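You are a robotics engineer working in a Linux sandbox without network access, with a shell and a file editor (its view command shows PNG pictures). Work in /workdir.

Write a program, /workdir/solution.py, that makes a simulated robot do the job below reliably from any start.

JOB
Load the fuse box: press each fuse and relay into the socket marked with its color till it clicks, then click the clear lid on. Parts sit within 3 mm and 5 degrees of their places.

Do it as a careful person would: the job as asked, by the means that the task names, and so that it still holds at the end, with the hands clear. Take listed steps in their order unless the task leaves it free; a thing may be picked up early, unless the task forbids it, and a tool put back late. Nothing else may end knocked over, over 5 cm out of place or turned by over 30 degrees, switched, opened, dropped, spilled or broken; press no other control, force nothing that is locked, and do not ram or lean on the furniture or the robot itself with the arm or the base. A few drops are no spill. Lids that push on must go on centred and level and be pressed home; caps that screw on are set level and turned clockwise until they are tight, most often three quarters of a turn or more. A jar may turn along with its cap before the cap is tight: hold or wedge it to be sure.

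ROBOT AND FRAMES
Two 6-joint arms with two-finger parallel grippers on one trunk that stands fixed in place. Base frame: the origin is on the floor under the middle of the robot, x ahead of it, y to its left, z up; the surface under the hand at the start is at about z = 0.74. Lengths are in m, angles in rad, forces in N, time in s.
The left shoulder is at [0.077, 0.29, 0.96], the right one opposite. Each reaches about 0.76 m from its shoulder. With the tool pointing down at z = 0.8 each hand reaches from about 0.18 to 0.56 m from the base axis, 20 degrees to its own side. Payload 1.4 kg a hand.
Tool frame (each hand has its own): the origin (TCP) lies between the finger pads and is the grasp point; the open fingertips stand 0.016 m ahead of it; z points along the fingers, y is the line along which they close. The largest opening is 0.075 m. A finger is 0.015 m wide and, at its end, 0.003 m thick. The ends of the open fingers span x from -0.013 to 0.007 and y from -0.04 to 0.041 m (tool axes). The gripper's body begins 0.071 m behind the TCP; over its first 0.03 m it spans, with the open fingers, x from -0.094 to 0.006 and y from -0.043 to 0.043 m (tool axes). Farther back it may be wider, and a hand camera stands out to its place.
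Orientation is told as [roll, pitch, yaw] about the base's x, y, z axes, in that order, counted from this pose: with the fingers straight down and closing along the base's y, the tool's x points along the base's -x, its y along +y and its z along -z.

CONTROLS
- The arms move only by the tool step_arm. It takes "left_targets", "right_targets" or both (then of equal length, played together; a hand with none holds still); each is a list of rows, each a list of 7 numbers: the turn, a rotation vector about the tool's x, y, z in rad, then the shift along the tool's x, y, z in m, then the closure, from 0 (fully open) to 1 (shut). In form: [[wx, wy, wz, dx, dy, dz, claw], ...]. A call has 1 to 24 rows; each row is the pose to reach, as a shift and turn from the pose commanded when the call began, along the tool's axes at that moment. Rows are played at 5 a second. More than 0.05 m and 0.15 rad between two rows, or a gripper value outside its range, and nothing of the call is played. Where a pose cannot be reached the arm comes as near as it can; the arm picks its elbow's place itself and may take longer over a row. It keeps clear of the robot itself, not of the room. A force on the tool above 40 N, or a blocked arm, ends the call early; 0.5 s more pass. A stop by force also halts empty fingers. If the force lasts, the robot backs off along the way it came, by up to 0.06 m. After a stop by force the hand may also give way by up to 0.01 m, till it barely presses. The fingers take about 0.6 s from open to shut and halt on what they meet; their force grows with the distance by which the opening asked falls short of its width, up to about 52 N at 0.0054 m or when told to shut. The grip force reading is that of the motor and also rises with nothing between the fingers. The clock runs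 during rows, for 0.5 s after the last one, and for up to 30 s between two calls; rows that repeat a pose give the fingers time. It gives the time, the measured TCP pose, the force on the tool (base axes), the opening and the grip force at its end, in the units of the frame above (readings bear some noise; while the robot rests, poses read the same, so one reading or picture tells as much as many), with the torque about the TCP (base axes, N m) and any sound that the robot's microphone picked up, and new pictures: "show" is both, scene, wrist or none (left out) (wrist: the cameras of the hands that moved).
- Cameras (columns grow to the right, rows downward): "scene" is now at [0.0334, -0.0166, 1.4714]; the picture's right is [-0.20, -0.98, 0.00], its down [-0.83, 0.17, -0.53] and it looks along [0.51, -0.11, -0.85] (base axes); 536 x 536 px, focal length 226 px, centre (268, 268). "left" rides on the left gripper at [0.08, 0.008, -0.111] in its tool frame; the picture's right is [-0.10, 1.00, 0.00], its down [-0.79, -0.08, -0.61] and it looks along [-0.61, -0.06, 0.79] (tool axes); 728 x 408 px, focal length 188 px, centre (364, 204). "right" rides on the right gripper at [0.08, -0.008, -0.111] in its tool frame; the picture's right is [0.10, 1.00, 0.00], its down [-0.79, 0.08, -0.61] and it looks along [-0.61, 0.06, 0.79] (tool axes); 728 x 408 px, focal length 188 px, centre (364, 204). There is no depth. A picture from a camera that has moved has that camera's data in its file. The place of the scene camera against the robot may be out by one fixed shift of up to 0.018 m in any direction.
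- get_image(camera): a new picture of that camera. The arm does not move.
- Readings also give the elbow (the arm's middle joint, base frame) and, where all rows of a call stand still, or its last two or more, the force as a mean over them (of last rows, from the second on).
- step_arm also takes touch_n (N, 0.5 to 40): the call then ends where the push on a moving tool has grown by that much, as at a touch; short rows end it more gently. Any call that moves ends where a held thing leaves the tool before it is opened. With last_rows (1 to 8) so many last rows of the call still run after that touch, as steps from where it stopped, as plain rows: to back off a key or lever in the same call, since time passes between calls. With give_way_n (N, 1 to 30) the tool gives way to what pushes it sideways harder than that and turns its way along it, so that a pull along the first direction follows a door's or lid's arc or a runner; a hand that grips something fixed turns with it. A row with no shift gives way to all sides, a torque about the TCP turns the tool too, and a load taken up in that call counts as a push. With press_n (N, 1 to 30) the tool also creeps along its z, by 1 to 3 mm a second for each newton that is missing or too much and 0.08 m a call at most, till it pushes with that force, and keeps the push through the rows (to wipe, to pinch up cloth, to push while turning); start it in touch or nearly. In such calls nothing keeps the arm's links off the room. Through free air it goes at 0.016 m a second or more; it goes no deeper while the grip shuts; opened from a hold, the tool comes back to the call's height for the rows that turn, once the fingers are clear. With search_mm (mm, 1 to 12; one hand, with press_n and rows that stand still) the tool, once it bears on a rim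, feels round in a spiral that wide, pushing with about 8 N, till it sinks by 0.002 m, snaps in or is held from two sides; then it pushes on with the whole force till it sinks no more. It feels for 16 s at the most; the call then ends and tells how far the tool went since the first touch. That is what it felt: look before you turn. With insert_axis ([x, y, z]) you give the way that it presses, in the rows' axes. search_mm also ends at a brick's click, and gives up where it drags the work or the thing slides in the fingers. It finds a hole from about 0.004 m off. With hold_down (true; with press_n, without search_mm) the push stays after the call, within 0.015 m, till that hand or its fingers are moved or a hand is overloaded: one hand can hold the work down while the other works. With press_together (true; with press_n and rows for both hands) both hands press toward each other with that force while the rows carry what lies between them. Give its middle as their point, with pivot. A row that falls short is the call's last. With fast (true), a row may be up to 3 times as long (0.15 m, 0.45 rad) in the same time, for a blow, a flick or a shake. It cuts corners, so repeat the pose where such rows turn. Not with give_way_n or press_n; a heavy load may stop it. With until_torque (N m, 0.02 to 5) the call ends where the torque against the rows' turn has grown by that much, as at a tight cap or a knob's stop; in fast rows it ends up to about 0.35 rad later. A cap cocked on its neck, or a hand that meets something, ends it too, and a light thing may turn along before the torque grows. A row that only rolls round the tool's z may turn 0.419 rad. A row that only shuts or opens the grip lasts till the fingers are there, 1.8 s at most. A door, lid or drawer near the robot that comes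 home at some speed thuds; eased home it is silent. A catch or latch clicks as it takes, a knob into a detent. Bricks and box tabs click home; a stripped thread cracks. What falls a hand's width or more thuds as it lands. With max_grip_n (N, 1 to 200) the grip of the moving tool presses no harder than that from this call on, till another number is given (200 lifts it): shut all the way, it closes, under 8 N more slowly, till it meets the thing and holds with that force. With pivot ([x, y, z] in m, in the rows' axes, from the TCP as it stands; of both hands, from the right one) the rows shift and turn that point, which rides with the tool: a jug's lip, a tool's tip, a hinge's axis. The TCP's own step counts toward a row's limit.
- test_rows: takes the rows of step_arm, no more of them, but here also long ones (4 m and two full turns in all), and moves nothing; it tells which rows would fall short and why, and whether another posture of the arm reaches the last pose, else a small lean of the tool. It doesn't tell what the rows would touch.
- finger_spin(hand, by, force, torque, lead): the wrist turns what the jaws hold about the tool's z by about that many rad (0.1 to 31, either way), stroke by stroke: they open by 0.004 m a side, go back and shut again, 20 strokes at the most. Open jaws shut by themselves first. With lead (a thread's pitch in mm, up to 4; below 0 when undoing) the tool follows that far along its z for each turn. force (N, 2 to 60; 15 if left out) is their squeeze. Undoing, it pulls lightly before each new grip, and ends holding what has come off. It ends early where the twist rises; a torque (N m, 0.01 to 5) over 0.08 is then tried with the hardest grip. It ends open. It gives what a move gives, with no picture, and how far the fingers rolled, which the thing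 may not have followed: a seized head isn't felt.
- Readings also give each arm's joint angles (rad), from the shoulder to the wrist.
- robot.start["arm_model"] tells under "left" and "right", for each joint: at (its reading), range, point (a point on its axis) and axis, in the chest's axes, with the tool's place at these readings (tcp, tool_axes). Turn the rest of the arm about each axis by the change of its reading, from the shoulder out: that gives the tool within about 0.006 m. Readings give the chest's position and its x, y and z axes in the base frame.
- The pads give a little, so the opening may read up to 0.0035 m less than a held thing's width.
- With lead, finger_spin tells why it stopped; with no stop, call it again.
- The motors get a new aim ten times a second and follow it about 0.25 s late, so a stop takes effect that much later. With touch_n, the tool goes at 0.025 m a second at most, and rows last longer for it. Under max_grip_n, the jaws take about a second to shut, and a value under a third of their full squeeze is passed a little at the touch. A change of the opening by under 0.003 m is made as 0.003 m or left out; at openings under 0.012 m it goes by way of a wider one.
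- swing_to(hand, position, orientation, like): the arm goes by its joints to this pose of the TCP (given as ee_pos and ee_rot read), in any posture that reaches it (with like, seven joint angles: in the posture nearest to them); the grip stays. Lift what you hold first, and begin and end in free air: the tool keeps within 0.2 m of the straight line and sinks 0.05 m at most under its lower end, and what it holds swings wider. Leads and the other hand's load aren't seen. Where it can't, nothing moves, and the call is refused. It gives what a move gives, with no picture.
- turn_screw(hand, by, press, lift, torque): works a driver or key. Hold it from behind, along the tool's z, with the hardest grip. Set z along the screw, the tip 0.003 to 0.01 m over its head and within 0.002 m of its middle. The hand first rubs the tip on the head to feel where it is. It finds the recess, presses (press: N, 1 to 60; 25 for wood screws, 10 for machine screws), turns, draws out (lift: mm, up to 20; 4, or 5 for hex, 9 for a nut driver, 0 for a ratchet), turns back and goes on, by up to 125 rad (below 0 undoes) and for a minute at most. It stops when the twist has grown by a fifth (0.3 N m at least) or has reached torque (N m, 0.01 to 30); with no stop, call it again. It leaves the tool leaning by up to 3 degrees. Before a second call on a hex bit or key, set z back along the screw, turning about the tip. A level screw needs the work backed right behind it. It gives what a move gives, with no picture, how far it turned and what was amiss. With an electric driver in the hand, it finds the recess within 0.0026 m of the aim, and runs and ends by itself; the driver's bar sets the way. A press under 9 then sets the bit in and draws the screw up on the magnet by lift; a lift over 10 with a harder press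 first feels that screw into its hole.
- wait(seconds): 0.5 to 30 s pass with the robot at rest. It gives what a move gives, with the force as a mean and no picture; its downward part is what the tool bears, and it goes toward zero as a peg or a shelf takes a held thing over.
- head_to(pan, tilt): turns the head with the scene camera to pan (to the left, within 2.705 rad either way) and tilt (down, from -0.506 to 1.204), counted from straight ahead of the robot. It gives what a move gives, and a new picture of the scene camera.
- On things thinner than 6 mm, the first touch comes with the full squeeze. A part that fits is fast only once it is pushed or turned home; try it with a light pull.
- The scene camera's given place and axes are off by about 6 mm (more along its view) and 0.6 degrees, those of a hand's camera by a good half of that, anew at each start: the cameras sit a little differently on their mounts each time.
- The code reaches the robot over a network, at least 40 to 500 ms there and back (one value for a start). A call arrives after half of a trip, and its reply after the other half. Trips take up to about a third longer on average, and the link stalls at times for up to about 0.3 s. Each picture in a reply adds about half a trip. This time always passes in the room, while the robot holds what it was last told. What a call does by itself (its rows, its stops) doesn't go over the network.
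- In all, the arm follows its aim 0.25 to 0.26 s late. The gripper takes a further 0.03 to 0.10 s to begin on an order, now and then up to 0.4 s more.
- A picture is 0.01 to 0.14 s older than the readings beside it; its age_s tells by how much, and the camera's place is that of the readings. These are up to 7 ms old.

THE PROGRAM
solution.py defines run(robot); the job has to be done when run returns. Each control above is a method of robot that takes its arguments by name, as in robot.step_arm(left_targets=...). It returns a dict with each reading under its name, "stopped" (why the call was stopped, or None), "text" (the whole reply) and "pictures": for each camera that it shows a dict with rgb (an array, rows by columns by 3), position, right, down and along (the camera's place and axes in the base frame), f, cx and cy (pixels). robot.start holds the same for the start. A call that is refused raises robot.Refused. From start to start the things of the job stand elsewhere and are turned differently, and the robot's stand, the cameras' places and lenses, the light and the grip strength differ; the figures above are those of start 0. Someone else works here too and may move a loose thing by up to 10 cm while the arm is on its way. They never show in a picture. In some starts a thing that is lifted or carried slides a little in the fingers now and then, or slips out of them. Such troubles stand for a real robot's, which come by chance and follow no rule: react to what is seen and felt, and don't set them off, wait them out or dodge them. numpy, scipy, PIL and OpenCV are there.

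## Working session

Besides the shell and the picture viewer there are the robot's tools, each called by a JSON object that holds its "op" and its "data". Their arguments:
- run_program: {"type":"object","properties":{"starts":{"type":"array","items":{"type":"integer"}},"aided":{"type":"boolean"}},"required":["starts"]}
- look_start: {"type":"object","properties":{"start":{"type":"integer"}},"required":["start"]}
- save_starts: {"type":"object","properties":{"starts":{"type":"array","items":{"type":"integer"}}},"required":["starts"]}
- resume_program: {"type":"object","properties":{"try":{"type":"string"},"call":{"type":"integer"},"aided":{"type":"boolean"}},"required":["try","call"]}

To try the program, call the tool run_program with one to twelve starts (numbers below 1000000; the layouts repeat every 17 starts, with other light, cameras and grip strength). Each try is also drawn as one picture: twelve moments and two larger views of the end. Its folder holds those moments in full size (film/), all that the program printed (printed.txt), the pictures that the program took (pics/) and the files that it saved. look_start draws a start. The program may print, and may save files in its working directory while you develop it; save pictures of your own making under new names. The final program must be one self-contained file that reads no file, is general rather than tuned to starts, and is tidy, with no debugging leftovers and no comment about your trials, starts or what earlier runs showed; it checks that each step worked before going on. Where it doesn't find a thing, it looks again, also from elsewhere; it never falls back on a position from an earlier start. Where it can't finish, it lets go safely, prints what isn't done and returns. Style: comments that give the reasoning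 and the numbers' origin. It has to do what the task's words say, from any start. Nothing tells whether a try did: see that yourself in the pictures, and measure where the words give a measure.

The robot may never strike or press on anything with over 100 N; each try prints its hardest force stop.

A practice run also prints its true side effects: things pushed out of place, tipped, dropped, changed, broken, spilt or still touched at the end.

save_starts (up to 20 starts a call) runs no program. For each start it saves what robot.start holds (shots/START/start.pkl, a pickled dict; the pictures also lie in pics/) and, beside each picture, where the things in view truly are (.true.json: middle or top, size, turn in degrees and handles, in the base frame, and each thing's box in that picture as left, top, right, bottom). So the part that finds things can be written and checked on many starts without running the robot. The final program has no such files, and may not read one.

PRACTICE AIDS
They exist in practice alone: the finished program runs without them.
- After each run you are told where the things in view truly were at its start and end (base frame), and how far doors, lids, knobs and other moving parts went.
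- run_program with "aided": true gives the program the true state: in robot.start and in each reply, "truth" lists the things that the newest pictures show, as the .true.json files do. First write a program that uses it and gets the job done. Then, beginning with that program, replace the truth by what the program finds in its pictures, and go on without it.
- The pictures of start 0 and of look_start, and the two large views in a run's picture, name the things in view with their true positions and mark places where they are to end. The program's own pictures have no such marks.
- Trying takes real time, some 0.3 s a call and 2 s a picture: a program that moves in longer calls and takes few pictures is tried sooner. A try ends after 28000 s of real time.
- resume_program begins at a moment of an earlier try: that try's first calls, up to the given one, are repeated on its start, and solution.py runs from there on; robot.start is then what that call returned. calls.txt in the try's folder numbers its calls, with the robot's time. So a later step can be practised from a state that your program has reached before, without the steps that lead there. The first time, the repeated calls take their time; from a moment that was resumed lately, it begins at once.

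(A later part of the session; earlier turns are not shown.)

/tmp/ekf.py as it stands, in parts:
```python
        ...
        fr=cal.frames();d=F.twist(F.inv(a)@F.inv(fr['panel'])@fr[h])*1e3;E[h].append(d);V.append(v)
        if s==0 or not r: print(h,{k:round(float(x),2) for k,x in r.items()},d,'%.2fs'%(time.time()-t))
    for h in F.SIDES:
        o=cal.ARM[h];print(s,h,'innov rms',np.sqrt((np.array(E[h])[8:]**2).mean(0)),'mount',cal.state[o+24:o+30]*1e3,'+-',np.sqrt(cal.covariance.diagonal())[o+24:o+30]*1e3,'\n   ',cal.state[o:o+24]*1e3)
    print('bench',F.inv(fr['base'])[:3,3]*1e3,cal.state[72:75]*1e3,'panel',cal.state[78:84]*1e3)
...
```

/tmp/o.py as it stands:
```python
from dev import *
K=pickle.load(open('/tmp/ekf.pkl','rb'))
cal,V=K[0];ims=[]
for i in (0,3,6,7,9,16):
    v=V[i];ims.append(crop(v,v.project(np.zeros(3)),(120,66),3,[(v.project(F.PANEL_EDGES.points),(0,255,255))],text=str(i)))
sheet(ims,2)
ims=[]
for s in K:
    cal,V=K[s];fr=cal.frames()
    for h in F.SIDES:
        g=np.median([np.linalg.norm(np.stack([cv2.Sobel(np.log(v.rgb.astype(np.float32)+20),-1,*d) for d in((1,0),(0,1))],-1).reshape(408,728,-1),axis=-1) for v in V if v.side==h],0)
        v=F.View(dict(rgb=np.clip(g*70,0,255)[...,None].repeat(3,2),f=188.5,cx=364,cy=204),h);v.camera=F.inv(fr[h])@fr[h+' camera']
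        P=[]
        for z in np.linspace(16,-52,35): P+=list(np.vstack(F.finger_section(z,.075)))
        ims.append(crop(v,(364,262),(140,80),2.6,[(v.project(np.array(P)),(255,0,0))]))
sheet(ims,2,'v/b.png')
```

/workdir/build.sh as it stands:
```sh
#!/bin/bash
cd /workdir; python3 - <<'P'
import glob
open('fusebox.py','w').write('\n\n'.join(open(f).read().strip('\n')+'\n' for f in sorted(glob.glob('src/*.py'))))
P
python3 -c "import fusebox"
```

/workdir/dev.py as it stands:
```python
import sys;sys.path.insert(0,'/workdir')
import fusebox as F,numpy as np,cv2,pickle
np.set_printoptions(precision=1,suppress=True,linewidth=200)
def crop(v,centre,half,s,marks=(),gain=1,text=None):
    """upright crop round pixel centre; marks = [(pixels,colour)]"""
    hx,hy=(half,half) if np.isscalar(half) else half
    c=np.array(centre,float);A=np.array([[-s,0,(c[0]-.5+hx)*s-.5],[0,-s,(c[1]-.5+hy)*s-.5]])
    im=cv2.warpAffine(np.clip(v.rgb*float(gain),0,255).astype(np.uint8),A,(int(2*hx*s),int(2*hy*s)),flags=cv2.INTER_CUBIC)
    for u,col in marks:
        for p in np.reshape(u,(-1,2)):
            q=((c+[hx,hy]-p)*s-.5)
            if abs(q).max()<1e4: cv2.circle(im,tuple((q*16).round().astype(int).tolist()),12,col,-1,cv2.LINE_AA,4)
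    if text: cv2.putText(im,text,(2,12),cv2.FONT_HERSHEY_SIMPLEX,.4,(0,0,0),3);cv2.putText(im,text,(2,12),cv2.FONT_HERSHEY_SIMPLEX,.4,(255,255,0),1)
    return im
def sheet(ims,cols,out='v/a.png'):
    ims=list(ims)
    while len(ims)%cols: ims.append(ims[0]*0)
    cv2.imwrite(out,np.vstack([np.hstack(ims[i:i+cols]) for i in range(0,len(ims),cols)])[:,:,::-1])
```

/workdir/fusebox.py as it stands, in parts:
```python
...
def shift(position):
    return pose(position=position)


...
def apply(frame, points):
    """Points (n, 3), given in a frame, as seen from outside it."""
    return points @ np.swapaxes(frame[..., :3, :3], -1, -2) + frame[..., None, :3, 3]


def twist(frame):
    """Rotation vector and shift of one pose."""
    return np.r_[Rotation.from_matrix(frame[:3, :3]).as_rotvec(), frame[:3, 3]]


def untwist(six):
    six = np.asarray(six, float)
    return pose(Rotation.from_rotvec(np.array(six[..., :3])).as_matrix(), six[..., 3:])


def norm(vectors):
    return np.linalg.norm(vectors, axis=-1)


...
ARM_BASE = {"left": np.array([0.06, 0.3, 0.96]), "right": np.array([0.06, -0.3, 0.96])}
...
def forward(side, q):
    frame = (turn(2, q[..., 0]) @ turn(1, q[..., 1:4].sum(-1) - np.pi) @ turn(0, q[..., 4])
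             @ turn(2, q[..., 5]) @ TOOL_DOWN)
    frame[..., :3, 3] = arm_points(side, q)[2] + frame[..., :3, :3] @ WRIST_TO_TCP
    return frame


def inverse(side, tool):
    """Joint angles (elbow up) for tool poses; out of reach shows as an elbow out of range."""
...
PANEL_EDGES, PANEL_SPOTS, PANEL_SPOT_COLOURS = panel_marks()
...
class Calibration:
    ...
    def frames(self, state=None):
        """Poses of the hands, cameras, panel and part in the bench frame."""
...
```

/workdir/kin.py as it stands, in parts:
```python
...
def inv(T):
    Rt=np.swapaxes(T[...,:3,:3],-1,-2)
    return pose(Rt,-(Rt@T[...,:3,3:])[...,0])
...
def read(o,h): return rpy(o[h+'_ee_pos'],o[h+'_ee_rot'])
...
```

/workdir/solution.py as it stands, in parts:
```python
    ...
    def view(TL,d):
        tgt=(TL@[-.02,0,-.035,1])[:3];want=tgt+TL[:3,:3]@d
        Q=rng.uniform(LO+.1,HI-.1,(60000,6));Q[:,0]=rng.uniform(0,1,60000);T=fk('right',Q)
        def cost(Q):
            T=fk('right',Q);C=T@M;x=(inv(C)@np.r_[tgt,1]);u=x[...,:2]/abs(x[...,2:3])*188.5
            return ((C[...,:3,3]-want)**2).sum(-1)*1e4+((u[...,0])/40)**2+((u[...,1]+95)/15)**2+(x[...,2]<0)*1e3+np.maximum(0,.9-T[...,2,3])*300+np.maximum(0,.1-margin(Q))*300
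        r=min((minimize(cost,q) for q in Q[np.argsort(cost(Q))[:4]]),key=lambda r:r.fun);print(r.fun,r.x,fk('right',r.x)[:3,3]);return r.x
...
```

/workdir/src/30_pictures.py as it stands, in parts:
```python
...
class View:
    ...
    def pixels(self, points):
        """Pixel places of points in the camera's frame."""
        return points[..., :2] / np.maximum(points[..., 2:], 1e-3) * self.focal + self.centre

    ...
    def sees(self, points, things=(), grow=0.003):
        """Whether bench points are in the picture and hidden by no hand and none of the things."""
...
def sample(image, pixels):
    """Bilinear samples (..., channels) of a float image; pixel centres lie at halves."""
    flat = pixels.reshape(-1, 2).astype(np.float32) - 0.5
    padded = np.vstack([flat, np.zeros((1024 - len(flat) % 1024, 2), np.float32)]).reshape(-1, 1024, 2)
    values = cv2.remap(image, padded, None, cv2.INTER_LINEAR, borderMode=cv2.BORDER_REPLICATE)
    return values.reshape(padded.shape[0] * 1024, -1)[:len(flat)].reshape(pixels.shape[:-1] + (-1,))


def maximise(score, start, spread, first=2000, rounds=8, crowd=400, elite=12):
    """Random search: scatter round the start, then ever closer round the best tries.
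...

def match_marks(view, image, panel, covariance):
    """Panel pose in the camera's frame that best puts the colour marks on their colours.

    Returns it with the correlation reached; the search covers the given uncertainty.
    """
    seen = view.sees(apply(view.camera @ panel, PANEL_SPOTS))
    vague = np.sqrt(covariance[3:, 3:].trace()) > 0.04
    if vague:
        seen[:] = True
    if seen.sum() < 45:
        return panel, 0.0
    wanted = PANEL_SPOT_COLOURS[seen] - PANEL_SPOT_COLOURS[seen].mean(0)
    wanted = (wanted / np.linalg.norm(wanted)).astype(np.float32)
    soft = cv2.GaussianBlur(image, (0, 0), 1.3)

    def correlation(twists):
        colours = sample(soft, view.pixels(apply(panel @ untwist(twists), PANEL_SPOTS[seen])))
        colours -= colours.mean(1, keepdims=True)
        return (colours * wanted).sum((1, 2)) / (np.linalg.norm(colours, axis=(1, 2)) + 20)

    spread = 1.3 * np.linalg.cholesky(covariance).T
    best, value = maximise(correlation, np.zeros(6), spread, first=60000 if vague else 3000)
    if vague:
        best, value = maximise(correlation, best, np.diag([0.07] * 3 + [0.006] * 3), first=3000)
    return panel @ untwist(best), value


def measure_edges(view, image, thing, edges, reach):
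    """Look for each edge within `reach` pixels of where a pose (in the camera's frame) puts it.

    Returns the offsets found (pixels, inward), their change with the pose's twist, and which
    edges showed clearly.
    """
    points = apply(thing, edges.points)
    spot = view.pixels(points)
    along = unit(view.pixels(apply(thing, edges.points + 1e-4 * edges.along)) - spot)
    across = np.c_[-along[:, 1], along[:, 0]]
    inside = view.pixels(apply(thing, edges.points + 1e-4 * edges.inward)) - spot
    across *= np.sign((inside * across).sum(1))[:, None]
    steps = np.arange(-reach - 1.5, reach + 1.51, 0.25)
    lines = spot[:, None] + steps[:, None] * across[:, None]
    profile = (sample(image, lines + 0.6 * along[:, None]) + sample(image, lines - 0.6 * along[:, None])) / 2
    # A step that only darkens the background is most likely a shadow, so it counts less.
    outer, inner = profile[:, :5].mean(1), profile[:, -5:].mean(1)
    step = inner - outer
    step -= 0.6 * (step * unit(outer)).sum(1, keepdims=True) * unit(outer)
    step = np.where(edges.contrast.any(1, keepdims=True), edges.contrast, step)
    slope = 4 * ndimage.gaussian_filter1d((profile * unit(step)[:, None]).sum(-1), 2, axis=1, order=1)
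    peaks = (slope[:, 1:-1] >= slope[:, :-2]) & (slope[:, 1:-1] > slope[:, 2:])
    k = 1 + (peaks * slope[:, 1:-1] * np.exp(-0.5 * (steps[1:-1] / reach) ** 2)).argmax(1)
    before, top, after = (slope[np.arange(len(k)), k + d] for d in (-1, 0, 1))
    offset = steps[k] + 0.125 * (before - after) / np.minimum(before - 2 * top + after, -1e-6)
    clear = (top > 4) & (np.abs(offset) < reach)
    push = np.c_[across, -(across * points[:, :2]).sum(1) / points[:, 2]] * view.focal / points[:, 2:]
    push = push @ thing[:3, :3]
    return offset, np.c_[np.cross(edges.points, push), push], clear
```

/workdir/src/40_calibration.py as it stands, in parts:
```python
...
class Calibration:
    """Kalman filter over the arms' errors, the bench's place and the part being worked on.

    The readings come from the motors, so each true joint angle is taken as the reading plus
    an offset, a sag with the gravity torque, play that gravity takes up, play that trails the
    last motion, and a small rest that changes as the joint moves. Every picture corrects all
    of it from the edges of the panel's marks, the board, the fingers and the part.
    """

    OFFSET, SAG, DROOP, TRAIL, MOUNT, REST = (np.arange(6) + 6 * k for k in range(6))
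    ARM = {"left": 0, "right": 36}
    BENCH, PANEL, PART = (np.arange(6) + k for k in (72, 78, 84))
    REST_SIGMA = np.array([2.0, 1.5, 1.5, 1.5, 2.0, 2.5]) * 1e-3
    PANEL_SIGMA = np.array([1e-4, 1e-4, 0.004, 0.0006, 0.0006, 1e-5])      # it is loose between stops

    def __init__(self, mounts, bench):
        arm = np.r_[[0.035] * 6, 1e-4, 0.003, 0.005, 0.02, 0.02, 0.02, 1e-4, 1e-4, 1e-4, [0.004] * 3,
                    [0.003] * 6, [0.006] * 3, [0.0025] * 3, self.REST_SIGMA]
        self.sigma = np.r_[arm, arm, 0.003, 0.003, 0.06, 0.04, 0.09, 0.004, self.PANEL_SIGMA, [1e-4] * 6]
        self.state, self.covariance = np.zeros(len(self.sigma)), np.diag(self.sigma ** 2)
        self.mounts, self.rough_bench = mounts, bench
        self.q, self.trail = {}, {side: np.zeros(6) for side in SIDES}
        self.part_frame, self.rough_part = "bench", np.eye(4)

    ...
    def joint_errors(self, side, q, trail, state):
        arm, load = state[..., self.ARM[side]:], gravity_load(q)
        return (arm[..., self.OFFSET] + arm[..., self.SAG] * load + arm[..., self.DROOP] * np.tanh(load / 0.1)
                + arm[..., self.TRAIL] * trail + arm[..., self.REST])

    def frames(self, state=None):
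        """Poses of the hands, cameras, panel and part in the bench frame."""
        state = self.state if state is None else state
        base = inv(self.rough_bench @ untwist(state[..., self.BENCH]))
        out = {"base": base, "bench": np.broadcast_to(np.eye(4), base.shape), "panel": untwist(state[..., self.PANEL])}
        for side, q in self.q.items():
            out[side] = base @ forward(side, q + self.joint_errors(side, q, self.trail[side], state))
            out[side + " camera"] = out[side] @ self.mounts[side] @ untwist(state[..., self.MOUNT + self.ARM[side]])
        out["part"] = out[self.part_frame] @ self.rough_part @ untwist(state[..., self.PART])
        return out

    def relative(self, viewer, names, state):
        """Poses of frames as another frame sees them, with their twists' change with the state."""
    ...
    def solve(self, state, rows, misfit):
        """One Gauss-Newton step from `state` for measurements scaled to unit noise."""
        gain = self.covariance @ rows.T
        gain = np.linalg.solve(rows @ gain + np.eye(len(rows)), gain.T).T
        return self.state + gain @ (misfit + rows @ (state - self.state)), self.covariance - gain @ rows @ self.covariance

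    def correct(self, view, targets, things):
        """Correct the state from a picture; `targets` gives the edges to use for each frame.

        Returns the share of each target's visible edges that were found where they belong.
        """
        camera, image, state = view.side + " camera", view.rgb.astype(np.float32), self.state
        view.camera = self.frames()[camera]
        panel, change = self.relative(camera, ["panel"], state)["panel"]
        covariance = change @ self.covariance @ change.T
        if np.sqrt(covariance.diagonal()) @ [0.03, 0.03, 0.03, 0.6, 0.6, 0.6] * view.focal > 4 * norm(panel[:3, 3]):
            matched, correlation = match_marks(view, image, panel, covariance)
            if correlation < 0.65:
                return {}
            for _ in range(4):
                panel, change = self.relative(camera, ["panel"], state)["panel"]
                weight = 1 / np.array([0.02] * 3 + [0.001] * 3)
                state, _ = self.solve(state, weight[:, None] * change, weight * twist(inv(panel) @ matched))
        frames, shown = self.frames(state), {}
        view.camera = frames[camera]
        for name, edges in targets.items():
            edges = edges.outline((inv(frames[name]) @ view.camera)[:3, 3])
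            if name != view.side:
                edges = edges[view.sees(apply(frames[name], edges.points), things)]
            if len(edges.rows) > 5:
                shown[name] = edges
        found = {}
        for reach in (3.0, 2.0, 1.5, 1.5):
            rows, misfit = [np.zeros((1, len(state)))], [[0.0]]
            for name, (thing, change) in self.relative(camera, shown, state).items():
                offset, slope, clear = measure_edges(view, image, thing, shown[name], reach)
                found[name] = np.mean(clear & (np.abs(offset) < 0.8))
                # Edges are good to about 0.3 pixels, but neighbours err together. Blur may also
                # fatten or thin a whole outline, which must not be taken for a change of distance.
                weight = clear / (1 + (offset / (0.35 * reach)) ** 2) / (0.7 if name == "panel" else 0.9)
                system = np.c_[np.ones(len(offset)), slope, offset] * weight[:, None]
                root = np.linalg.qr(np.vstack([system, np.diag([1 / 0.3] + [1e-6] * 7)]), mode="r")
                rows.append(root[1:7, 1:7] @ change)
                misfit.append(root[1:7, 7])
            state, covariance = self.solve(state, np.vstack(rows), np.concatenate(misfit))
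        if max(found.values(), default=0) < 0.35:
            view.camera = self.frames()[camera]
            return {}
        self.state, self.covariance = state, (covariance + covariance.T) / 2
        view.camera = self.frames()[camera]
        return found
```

View /workdir/v/a.png

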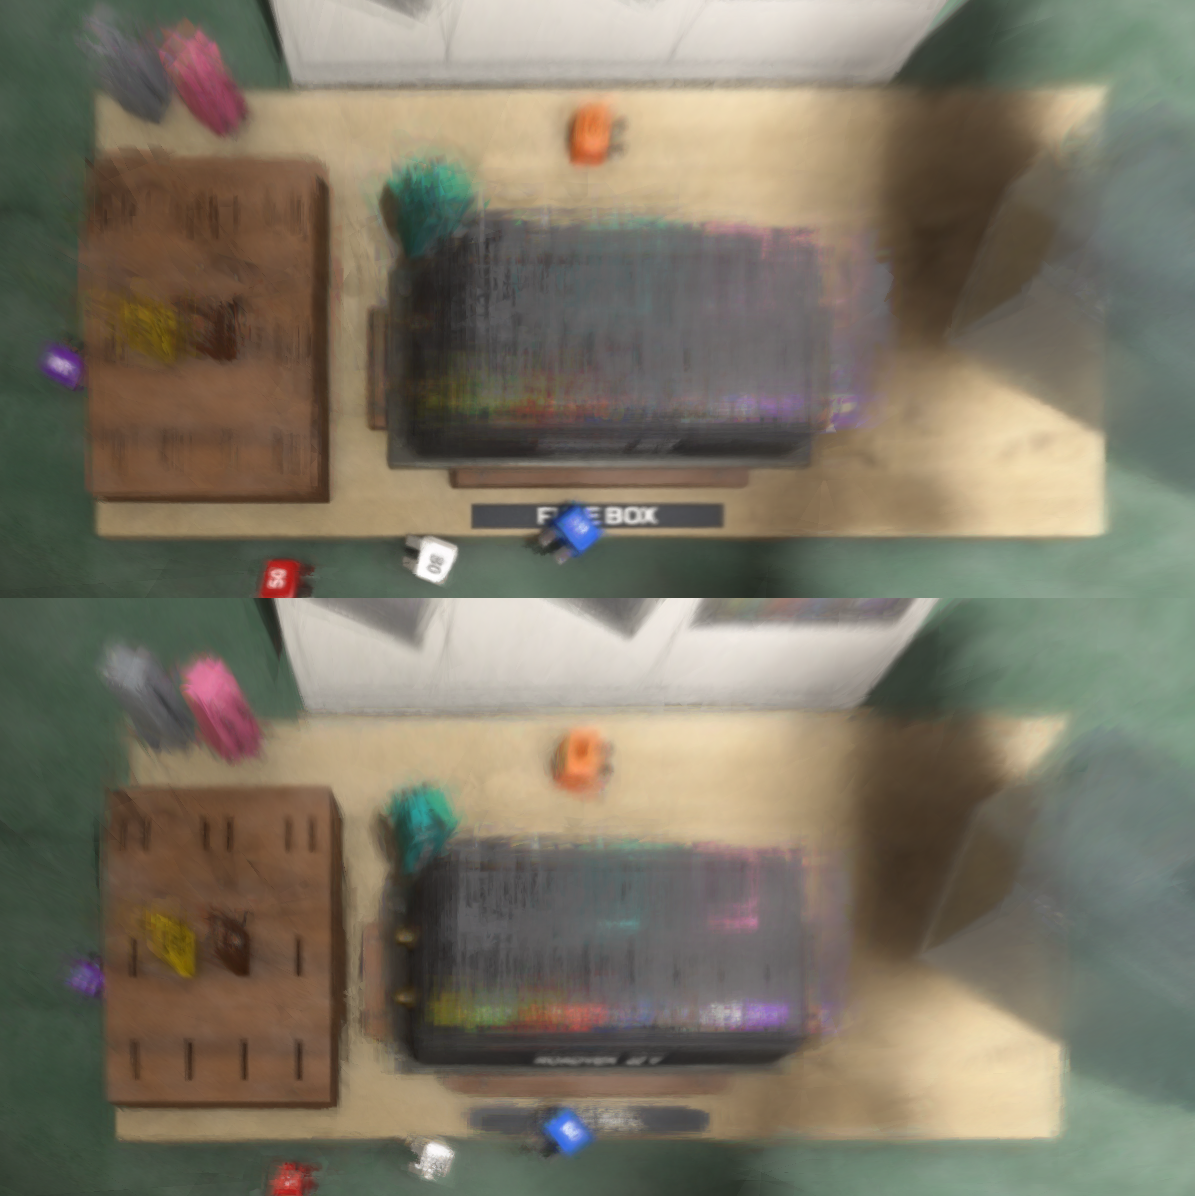

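View /workdir/v/b.png

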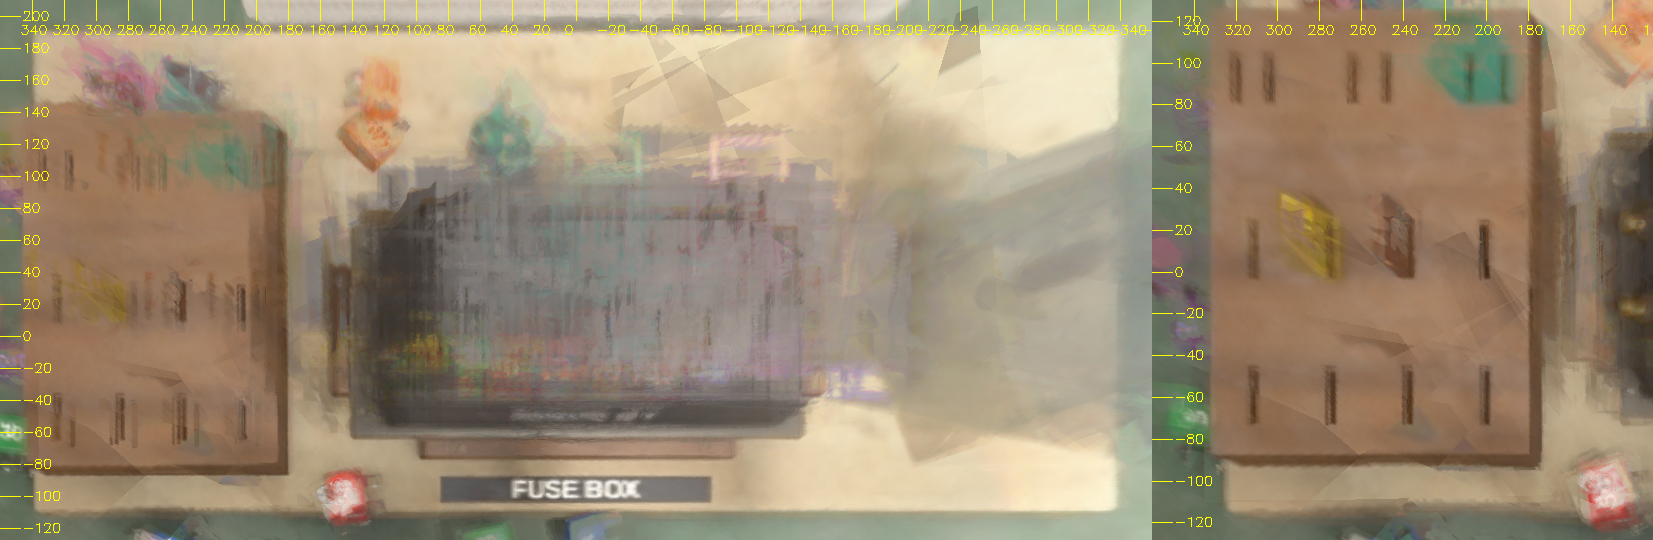

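```bash
cd /workdir; mkdir -p t; cp /tmp/o.py /tmp/ekf.py t/; cat > py <<'P'
#!/bin/bash
cd /workdir; PYTHONPATH=/workdir:$PYTHONPATH OPENBLAS_NUM_THREADS=1 exec python3 "$@"
P
chmod +x py; ./py t/o.py
```

```text
(no output)
```

View /workdir/v/a.png

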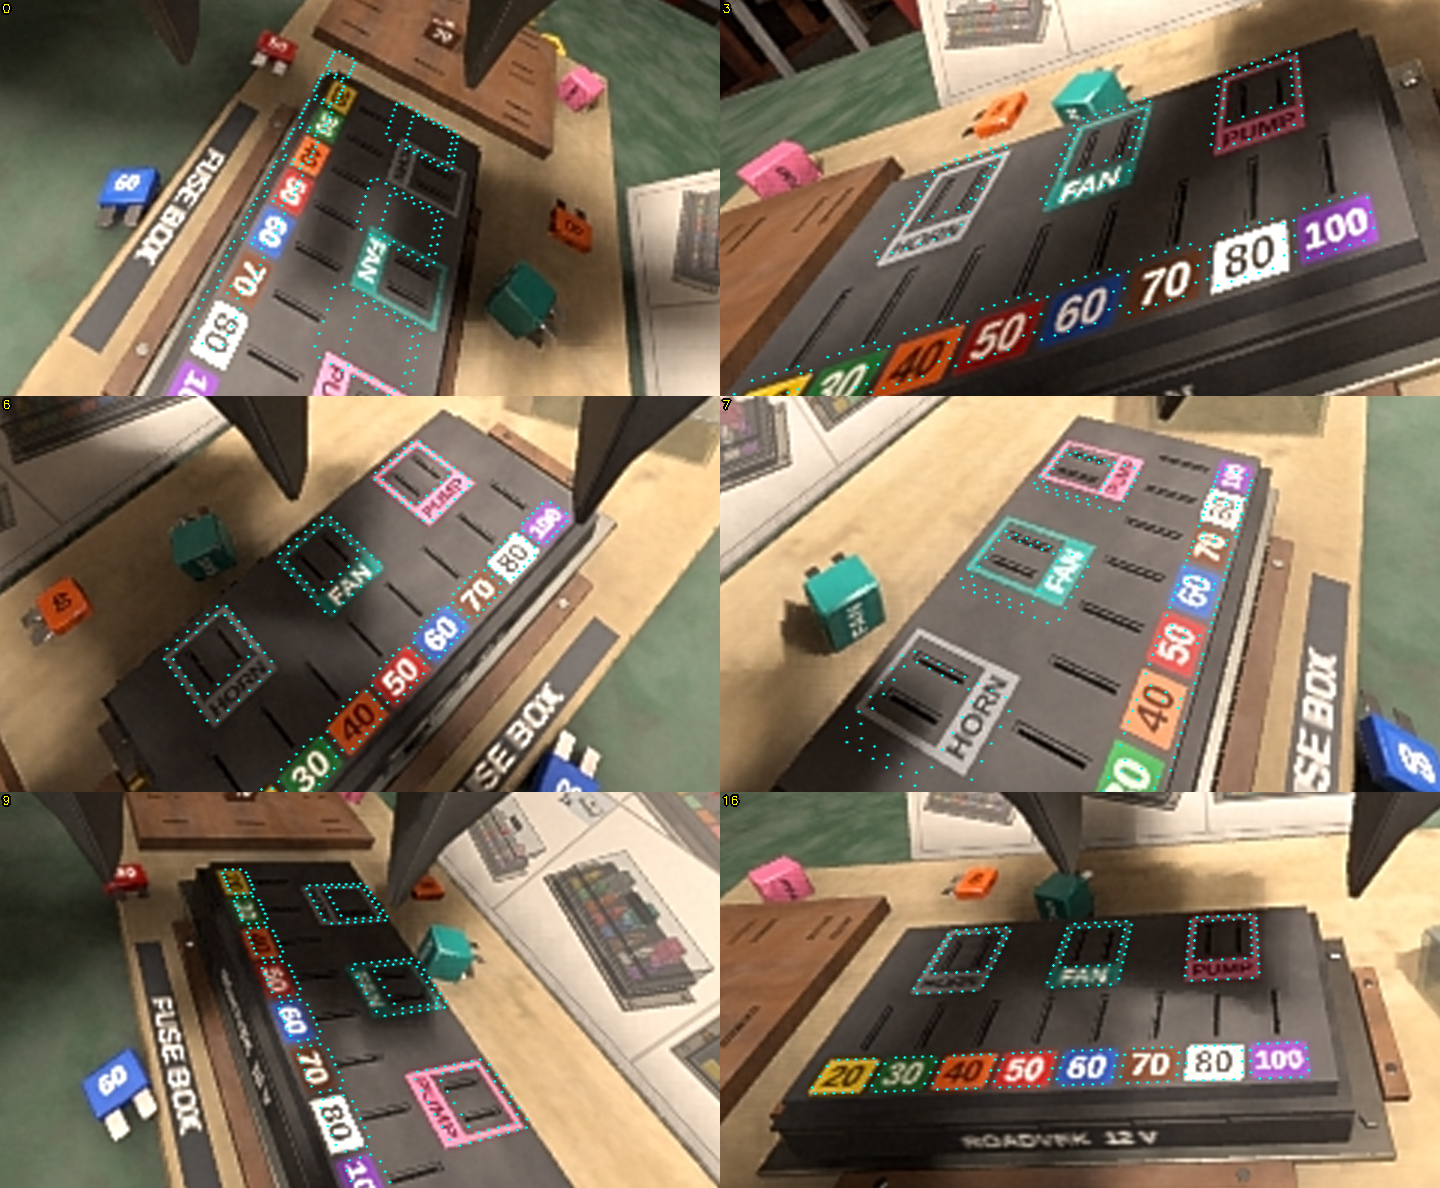

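View /workdir/v/b.png

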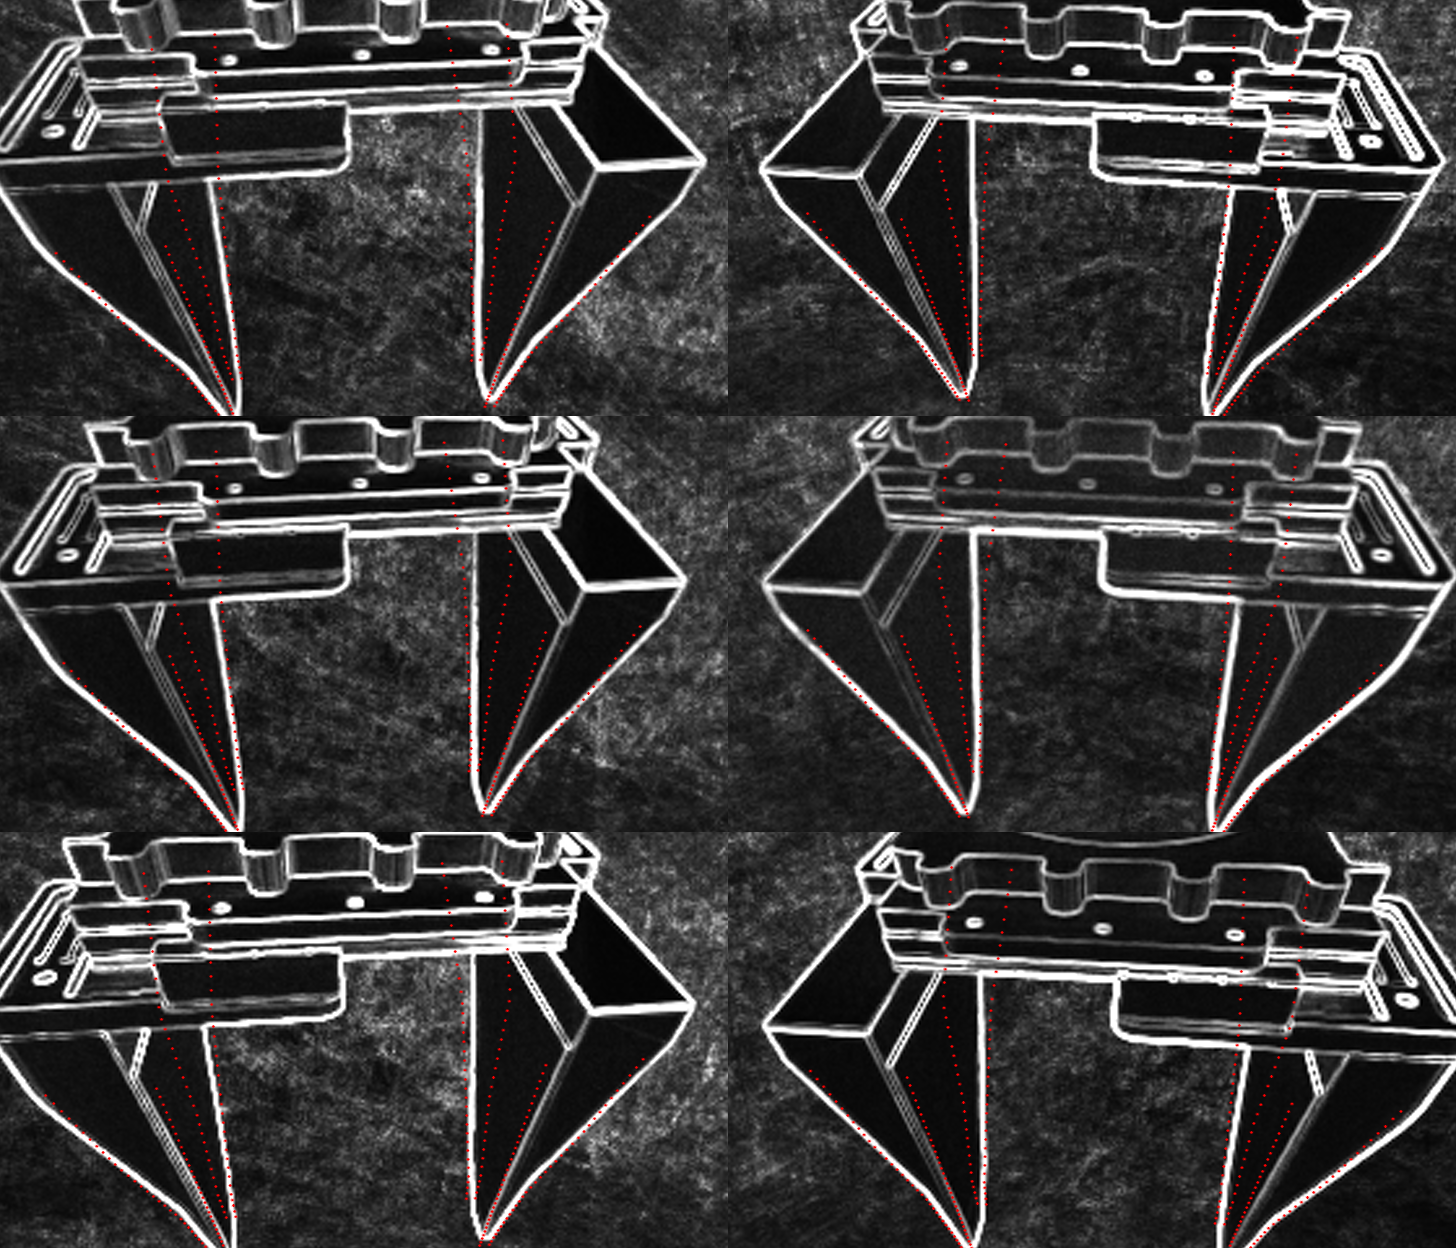

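```bash
cd /workdir; cat > t/o2.py <<'P'
from dev import *
import kin
K=pickle.load(open('/tmp/ekf.pkl','rb'));cal,V=K[0];del K
L=[e for e in pickle.load(open('/tmp/loc.pkl','rb')) if e['s']==0 and e['h']=='right']
for i,e in enumerate(L):
    q=F.inverse('right',e['T']);cal.q['right']=q;cal.trail['right']=np.sign(F.inverse('right',e['cmd'])-q);cal.state[36+30:36+36]=0
    C=cal.frames()['right camera'];print(i,round(e['sc'],2),e['m'][2].sum(),F.twist(F.inv(C)@e['C'])*1e3,F.twist(F.inv(V[i].camera)@e['C'])*1e3,(q*57.3).round())
P
./py t/o2.py
```

```text
0 0.65 254 [-0.5 -4.3 -4.4 -2.3 -0.3  0.5] [ -0.6  31.2  -1.  -12.3  19.   27.4] [  9.   8. 100.  54.  15.  94.]
1 0.83 279 [ 0.6 -4.3 -3.9  0.9  0.4  0.8] [ 0.1 -2.3 -0.3  0.7 -0.1  0. ] [13. 35. 76. 55. 24.  4.]
2 0.72 273 [ 1.5  1.5  1.7 -0.3 -0.5 -0.8] [ 0.1 -0.2  0.9 -0.   0.  -0.3] [  9.  14. 114.  10.  14. -45.]
3 0.77 273 [-0.7  4.8  0.5  3.6 -0.9  0.3] [-5.7 -1.   8.2  0.7  0.7 -1.1] [ -8.  16. 113.  19.  18. -14.]
4 0.66 235 [-8.1 -1.9 -2.9 -0.  -0.7  1.8] [-11.6  -3.1  -0.3   0.5   1.   -0.5] [  1.  -9. 121.  34.  15.  33.]
5 0.75 260 [-0.5  2.1 -0.8  1.5 -1.3 -1.5] [ 1.6  1.3 -0.9  3.1 -2.2 -2.3] [ 14.  33.  73.  58.   1. -65.]
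6 0.67 258 [-1.3  3.3 -5.   2.9 -1.9 -1.8] [ 1.6 -5.3  3.6  2.3  1.2 -0.2] [  7.  29.  75.  71.   5. -60.]
7 0.83 262 [ 1.8  4.2  0.3  0.6 -1.8 -4.4] [-4.6  8.9 -4.3  1.1 -5.4 -7.9] [ 25.  39.  63.  70. -25. -93.]
8 0.68 256 [-1.8  0.4  1.1  0.7 -0.8 -0.8] [-1.5 -2.4 -0.5  0.6 -0.4 -0.9] [ 16.  15. 102.  51. -13. -69.]
9 0.66 242 [-4.6 -4.7 -4.2 -1.4 -1.2  1. ] [-5.9  0.4 -3.  -3.2 -1.3 -0.5] [ 12.  -1. 115.  44.   8.  52.]
10 0.77 277 [-6.  -2.4  2.7  1.5  0.6  0.5] [-6.6 -2.7  2.6  0.7 -0.4  1.2] [ 12.  31.  77.  61. -18. -15.]
11 0.71 256 [-0.2 -6.7 -4.2 -3.   1.4 -0.1] [-2.1 -3.3 -4.3 -3.7  0.9  0.3] [ 6. 40. 71. 70. 31. 63.]
12 0.9 253 [-3.8  0.5 -3.9  0.7 -1.5  0.2] [-4.5 -2.3 -3.   1.2 -2.  -0.2] [ 31.  24.  83.  57.   2. -21.]
13 0.61 242 [ 0.5 -2.6  1.   0.9 -1.6 -0.8] [ 0.2 -5.3 -0.8  1.6 -0.  -0.5] [ -9.  -4. 125.  38.  22. -84.]
14 0.7 234 [-3.3 -0.8 -1.9 -0.9 -0.7  1.2] [-3.2  1.4  1.1 -0.6 -1.2  0.7] [  1.   0. 125.  30.  32.  50.]
15 0.78 269 [-7.9  1.9  4.1  1.4 -1.7 -0.9] [-6.6  1.6  3.7  0.7 -1.4 -0.7] [ 33.  29.  95.  50. -46. -44.]
16 0.68 262 [-5.4 -2.4  1.3  0.4  0.1  0.3] [-1.7 -1.4  1.4  0.5 -0.7  0.3] [  3.  12. 104.  41.   4. -11.]
17 0.94 279 [-0.3  5.3 -0.4  2.1 -1.2 -1.4] [-1.9  0.7  1.   2.3 -1.1 -0.7] [ 29.  40.  57.  62.  -9. -47.]
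18 0.93 262 [-1.8  2.7 -5.5  1.3 -2.3  0. ] [-3.2 -2.2 -2.1  1.  -1.8  0.4] [ 43.  19.  89.  50. -25. -42.]
19 0.81 244 [-4.  -5.4 -3.  -0.6  1.3  0.9] [-2.3 -2.6 -4.6  0.5  0.8  1.2] [17. 40. 59. 77. 19. -4.]
20 0.93 258 [-0.9 -7.2 -2.1 -1.5 -1.   1.4] [-2.1 -2.9 -4.   0.7 -2.5  0.1] [ 46.  40.  70.  55.  -6. -45.]
21 0.73 241 [-3.6  0.3  1.3  0.2 -1.5  0.1] [-3.3 -0.1  1.5 -0.1 -1.4  0.2] [ 27.  14.  99.  44. -11. -56.]
```

```bash
cd /workdir; python3 - <<'P'
s=open('src/30_pictures.py').read()
a=s.index('def match_marks');b=s.index('def measure_edges')
s=s[:a]+s[b:]+'''

def edge_system(offset, slope, clear, reach, noise):
    """Boil edge offsets down to six unit-noise equations (rows, misfit) for the pose's twist.

    Blur and glare may fatten or thin a whole outline by some 0.3 pixels. That must not be
    taken for a change of distance, so it is an unknown of its own, and is eliminated.
    """
    weight = clear / (1 + (offset / (0.35 * reach)) ** 2) / noise
    system = np.c_[np.ones(len(offset)), slope, offset] * weight[:, None]
    root = np.linalg.qr(np.vstack([system, np.diag([1 / 0.3] + [1e-6] * 7)]), mode="r")
    return root[1:7, 1:7], root[1:7, 7]


def find_panel(view, image, panel, covariance, things):
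    """The panel's pose in the camera's frame, sought within the given uncertainty; or None."""
    vague = np.sqrt(covariance[3:, 3:].trace()) > 0.04
    seen = view.sees(apply(view.camera @ panel, PANEL_SPOTS), things) | vague
    if seen.sum() < 40:
        return None
    # Logarithms turn shadows into offsets, which the local mean brightness then takes out.
    logs = np.log(cv2.GaussianBlur(image, (0, 0), 1.2) + 15)
    bright = logs.mean(2)
    logs -= (bright + cv2.GaussianBlur(bright, (0, 0), 8))[..., None] / 2
    wanted = np.log(PANEL_SPOT_COLOURS[seen] + 15).astype(np.float32)
    wanted -= wanted.mean(1, keepdims=True) / 2
    wanted -= wanted.mean(0)

    def correlation(twists):
        colours = sample(logs, view.pixels(apply(panel @ untwist(twists), PANEL_SPOTS[seen])))
        colours -= colours.mean(1, keepdims=True)
        return (colours * wanted).sum((1, 2)) / (np.linalg.norm(colours, axis=(1, 2)) + 0.5)

    spread = np.linalg.cholesky(1.5 * covariance + np.diag([0.005] * 3 + [0.0015] * 3) ** 2).T
    best, _ = maximise(correlation, np.zeros(6), spread, first=60000 if vague else 1500, crowd=200)
    if vague:
        best, _ = maximise(correlation, best, np.diag([0.07] * 3 + [0.006] * 3), first=3000)
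    edges = PANEL_EDGES[view.sees(apply(view.camera @ panel, PANEL_EDGES.points), things) | vague]
    panel = panel @ untwist(best)
    for reach in (3.0, 2.5, 2.0, 1.5, 1.5):
        offset, slope, clear = measure_edges(view, image, panel, edges, reach)
        rows, misfit = edge_system(offset, slope, clear, reach, 0.7)
        damped = np.vstack([rows, np.linalg.inv(spread).T])
        panel = panel @ untwist(np.linalg.lstsq(damped, np.r_[misfit, np.zeros(6)], rcond=None)[0])
    return panel if np.mean(clear & (np.abs(offset) < 0.8)) > 0.6 else None
'''
open('src/30_pictures.py','w').write(s)
s=open('src/40_calibration.py').read()
a=s.index('        if np.sqrt(covariance.diag');b=s.index('        frames, shown')
s=s[:a]+'''        matched = find_panel(view, image, panel, covariance, things)
        if matched is not None:
            weight = 1 / np.array([0.002] * 3 + [0.0001] * 3)
            for _ in range(3):
                panel, change = self.relative(camera, ["panel"], state)["panel"]
                state, _ = self.solve(state, weight[:, None] * change, weight * twist(inv(panel) @ matched))
        elif np.sqrt(covariance[3:, 3:].trace()) > 0.02 * norm(panel[:3, 3]) + 0.001:
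            return {}                    # too unsure to tell one edge from the next
'''+s[b:]
s=s.replace("for reach in (3.0, 2.0, 1.5, 1.5):","for reach in (3.0 if matched is None else 2.0, 2.0, 1.5, 1.5):")
a=s.index('                # Edges are good');b=s.index('            state, covariance = self.solve')
s=s[:a]+'''                # Edges are good to about 0.3 pixels, but neighbours err together.
                system = edge_system(offset, slope, clear, reach, 0.7 if name == "panel" else 1.0)
                rows.append(system[0] @ change)
                misfit.append(system[1])
'''+s[b:]
open('src/40_calibration.py','w').write(s)
P
./build.sh; sed -i "s/if s==0 or not r:/if r.get('panel',0)<.65:/" t/ekf.py; ./py t/ekf.py
```

```text
left {} [ 0. -0. -0.  0. -0.  0.] 0.00s
0 left innov rms [1.3 1.9 1.4 0.7 0.6 0.5] mount [-4.2 -1.4 -1.5  0.  -1.8 -3.7] +- [1.  3.6 4.5 0.8 0.6 0.6] 
    [-18.8   6.8  -7.5 -15.3 -12.8   7.6  -0.   -0.9   0.1  -5.8  -5.4   2.3  -0.   -0.    0.    0.3  -1.9   0.9  -1.7  -0.4   0.1  -0.4  -0.6  -0.6]
0 right innov rms [2.4 1.4 2.8 0.6 0.5 0.6] mount [-0.6 -1.4 -1.2 -1.1 -3.1 -7.5] +- [0.9 3.5 4.5 0.8 0.5 0.4] 
    [-24.6   1.1   0.9  26.4   3.   25.3  -0.   -1.   -0.8  -4.6   1.4  -0.5  -0.   -0.   -0.   -2.3  -2.   -0.2  -2.1  -1.5  -0.   -0.5  -1.2  -1.5]
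bench [ 497.5 -190.6  791.4] [  2.2  14.3 -22.9] panel [ 0.   0.   0.1  0.3 -0.2  0. ]
right {'panel': 0.65, 'bench': 0.66} [ 0.  -0.4 -2.5 -0.2  0.1 -0.1] 0.06s
2 left innov rms [1.7 0.8 1.  0.3 0.5 0.3] mount [-4.6  2.2  2.3 -1.3 -4.2 -7.2] +- [1.  3.6 4.5 0.8 0.5 0.6] 
    [  8.9  -1.   -2.4 -12.5 -20.5   6.5   0.   -0.7  -1.6  -8.5  -4.9  -1.    0.    0.    0.   -1.9  -1.7  -0.4  -2.   -0.5   0.3  -0.   -1.3  -0.4]
2 right innov rms [1.4 1.4 2.1 0.5 0.5 0.4] mount [ 0.3  1.8  1.4 -0.1 -3.3 -6.5] +- [0.9 3.5 4.5 0.8 0.5 0.4] 
    [  5.5   8.   -2.5 -11.4 -21.    4.    0.   -0.4  -0.3  -4.4   1.1   2.2   0.   -0.    0.   -4.1  -1.6   0.9  -2.6  -1.   -0.7  -0.3  -1.2  -1. ]
bench [505.7 -80.8 790.8] [1.8 7.2 1.3] panel [ 0.   0.  -0.6  0.1 -0.2  0. ]
right {'panel': 0.37, 'bench': 0.21} [-3.3  0.8  1.6 -0.   0.4  0.5] 0.02s
right {'panel': 0.64, 'bench': 0.79} [-2.2  0.2  1.7 -0.1  0.7  0.1] 0.02s
right {'bench': 0.49} [-1.1  0.3  2.4 -0.2  0.2 -0.5] 0.01s
right {'bench': 0.48} [-0.6  0.1 -0.2  0.1  0.3  0. ] 0.01s
right {'bench': 0.46} [ 0.8 -0.2  0.8 -0.4 -0.3  0.1] 0.01s
right {'bench': 0.53} [-0.9 -0.2 -2.3 -0.   0.4 -0.3] 0.01s
right {'bench': 0.54} [ 1.9  2.5 -3.3  1.  -0.2  0.7] 0.01s
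right {'bench': 0.68} [ 2.1 -0.4 -1.2 -0.1 -0.4  0.5] 0.01s
right {'bench': 0.47} [-0.3 -0.5 -0.3 -0.2  0.1 -0. ] 0.01s
right {'bench': 0.52} [ 0.9  0.5  0.6  0.1 -0.2  0.1] 0.01s
left {'panel': 0.63, 'bench': 0.5} [ 1.  -0.4 -0.8 -0.3  0.4 -0.2] 0.05s
9 left innov rms [1.6 1.5 1.4 0.5 0.6 0.4] mount [-1.9 -5.1 -2.5 -0.9  0.6 -2.8] +- [1.1 3.6 4.6 0.8 0.6 0.6] 
    [  8.    0.3 -10.1   1.5   1.1 -20.7  -0.   -1.1  -1.3  -7.6  -3.4   1.3  -0.   -0.    0.   -1.1  -2.2   0.4  -2.3  -0.9   0.1  -0.5  -0.6   0. ]
9 right innov rms [1.6 1.  1.6 0.5 0.4 0.9] mount [ 6.9  1.8 -2.2  1.4  6.1 -3. ] +- [1.3 3.6 4.6 0.8 0.7 0.6] 
    [-13.1  -6.3  -1.  -20.5  60.   57.   -0.   -1.2  -1.   -4.7  -8.5  -5.4  -0.    0.    0.    0.2  -0.5  -2.1  -2.8  -1.   -0.4  -0.8  -1.2  -0.9]
bench [506.5 -76.4 792.3] [-0.1  8.2  3.9] panel [-0.   0.   0.5  0.4 -0.2  0. ]
```

```bash
cd /workdir; python3 - <<'P'
s=open('src/40_calibration.py').read()
s=s.replace('OFFSET, SAG, DROOP, TRAIL, MOUNT, REST = (np.arange(6) + 6 * k for k in range(6))','OFFSET, SAG, DROOP, TRAIL, MOUNT, REST, FOOT = (np.arange(6) + 6 * k for k in range(7))')
s=s.replace('"right": 36}','"right": 42}').replace('(72, 78, 84)','(84, 90, 96)')
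s=s.replace('[0.0025] * 3, self.REST_SIGMA]','[0.003, 0.003, 0.005], self.REST_SIGMA, [0.005] * 3, [0.004] * 3]')
s=s.replace('''            out[side] = base @ forward(side, q + self.joint_errors(side, q, self.trail[side], state))
''','''            out[side + " base"] = (base @ shift(ARM_BASE[side]) @ untwist(state[..., self.FOOT + self.ARM[side]])
                                   @ shift(-ARM_BASE[side]))
            out[side] = out[side + " base"] @ forward(side, q + self.joint_errors(side, q, self.trail[side], state))
''')
s=s.replace("0.003, 0.003, 0.06, 0.04, 0.09, 0.004,","0.001, 0.001, 0.06, 0.04, 0.09, 0.002,")
open('src/40_calibration.py','w').write(s)
P
./build.sh; sed -i "s/if r.get('panel',0)<.65:/if not r:/; s/72:75/84:87/; s/78:84/90:96/; s/cal.state\[o:o+24\]\*1e3/cal.state[o:o+24]*1e3,'foot',cal.state[o+36:o+42]*1e3,np.sqrt(cal.covariance.diagonal())[o+36:o+42]*1e3/" t/ekf.py; ./py t/ekf.py; python3 - <<'P'
import pickle
for s in (0,2,9):
    st=pickle.load(open(f'/workdir/shots/{s}/start.pkl','rb'));print(st['chest position'],st['chest axes'],st['arm_model']['left']['point'][0],st['arm_model']['right']['point'][0])
P
```

```text
left {} [ 0.  0. -0. -0. -0.  0.] 0.01s
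0 left innov rms [1.2 1.4 1.4 0.6 0.6 0.3] mount [-4.1 -1.4 -1.6  0.1 -2.1 -3.6] +- [1.  3.6 4.6 0.8 0.6 0.6] 
    [-16.   10.6  -4.9 -21.1 -15.5  10.3  -0.   -0.5   0.5  -4.9   1.    3.4  -0.   -0.    0.    0.3  -1.9   1.3  -1.6  -0.5   0.   -0.1  -0.5  -0.9] foot [  5.2 -11.2  -0.3  -1.3   0.9   0.1] [2.9 3.1 5.  3.8 2.9 2.2]
0 right innov rms [1.8 1.3 2.3 0.5 0.4 0.4] mount [-1.  -1.4 -1.3 -1.1 -3.  -7.7] +- [0.9 3.6 4.6 0.8 0.5 0.4] 
    [-20.8   3.1   3.8  26.1   6.5  23.5  -0.   -0.8  -0.5  -3.9   0.9   0.8  -0.   -0.   -0.   -2.4  -2.2   0.2  -2.1  -1.3  -0.2  -0.5  -1.1  -1.4] foot [ -6.1 -15.3  -0.5   1.3  -0.8  -1.8] [1.9 2.6 5.  3.8 2.9 2. ]
bench [ 500.2 -190.1  795.4] [  0.    1.1 -19.9] panel [-0.   0.  -0.1  0.3 -0.1  0. ]
2 left innov rms [1.6 0.7 1.2 0.3 0.5 0.2] mount [-4.8  2.3  2.1 -1.2 -3.7 -8. ] +- [1.  3.6 4.6 0.8 0.6 0.7] 
    [  8.6  -3.8   3.7 -10.9 -22.3   7.6   0.   -0.5  -0.5  -7.   -0.6  -0.    0.    0.   -0.   -1.5  -1.5  -0.   -2.   -0.4   0.3   0.1  -1.2  -0.8] foot [ 2.7 -5.2  0.2  0.3 -0.2 -0.8] [2.4 2.9 5.  3.8 2.9 2.2]
2 right innov rms [1.3 1.2 2.1 0.6 0.4 0.3] mount [-0.3  1.8  1.5 -0.2 -3.3 -6.8] +- [0.9 3.6 4.6 0.8 0.5 0.5] 
    [  5.2  10.7  -4.3 -12.1 -18.6   2.9   0.   -0.2  -0.7  -2.3   1.5   2.8   0.   -0.    0.   -4.4  -1.5   1.1  -2.7  -0.8  -0.5  -0.1  -1.2  -1.1] foot [-4.6 -7.9  0.1 -0.3  0.   1.6] [2.4 3.1 5.  3.8 2.9 2.1]
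bench [506.4 -81.  794.8] [0.1 0.5 1. ] panel [ 0.   0.  -0.3  0.1 -0.1  0. ]
9 left innov rms [1.7 1.1 1.1 0.3 0.6 0.3] mount [-2.1 -4.7 -2.4 -0.9  0.7 -3. ] +- [1.2 3.6 4.6 0.8 0.7 0.7] 
    [  6.4   1.9  -7.3   2.4  -1.8 -17.5  -0.   -0.8  -0.6  -6.4   0.3   0.3  -0.   -0.    0.   -0.6  -2.2   0.1  -2.3  -0.7   0.1  -0.6  -0.5  -0.2] foot [ 4.4 -8.5  0.1  0.1  1.4 -0.9] [2.6 3.  5.  3.8 2.9 2.3]
9 right innov rms [1.3 0.9 1.5 0.4 0.4 0.7] mount [ 6.4  1.1 -2.4  1.5  6.1 -3. ] +- [1.3 3.6 4.6 0.8 0.7 0.7] 
    [ -9.7  -1.7  -1.6 -24.5  62.8  54.   -0.   -0.8  -1.4  -2.5  -6.4  -3.5  -0.    0.    0.   -0.3  -0.6  -1.4  -2.9  -1.   -0.4  -0.7  -1.2  -1.2] foot [-3.9 -7.6 -0.2 -0.2 -1.5  0.7] [2.9 3.7 5.  3.8 2.9 2.3]
bench [507.3 -76.  795.1] [0.  0.7 4.4] panel [-0.   0.   0.6  0.4 -0.2  0. ]
[0.0001, -0.0, 0.9601] [[1.0, -0.0002, 0.0], [0.0002, 1.0, 0.0], [0.0, 0.0, 1.0]] [0.06, 0.3, -0.0409] [0.06, -0.3, -0.0409]
[-0.0, 0.0001, 0.9601] [[1.0, 0.0, 0.0], [0.0, 1.0, 0.0], [0.0, 0.0, 1.0]] [0.06, 0.3, -0.0409] [0.06, -0.3, -0.0409]
[-0.0001, -0.0001, 0.9601] [[1.0, -0.0002, 0.0], [0.0002, 1.0, 0.0], [0.0, 0.0, 1.0]] [0.06, 0.3, -0.0409] [0.06, -0.3, -0.0409]
```

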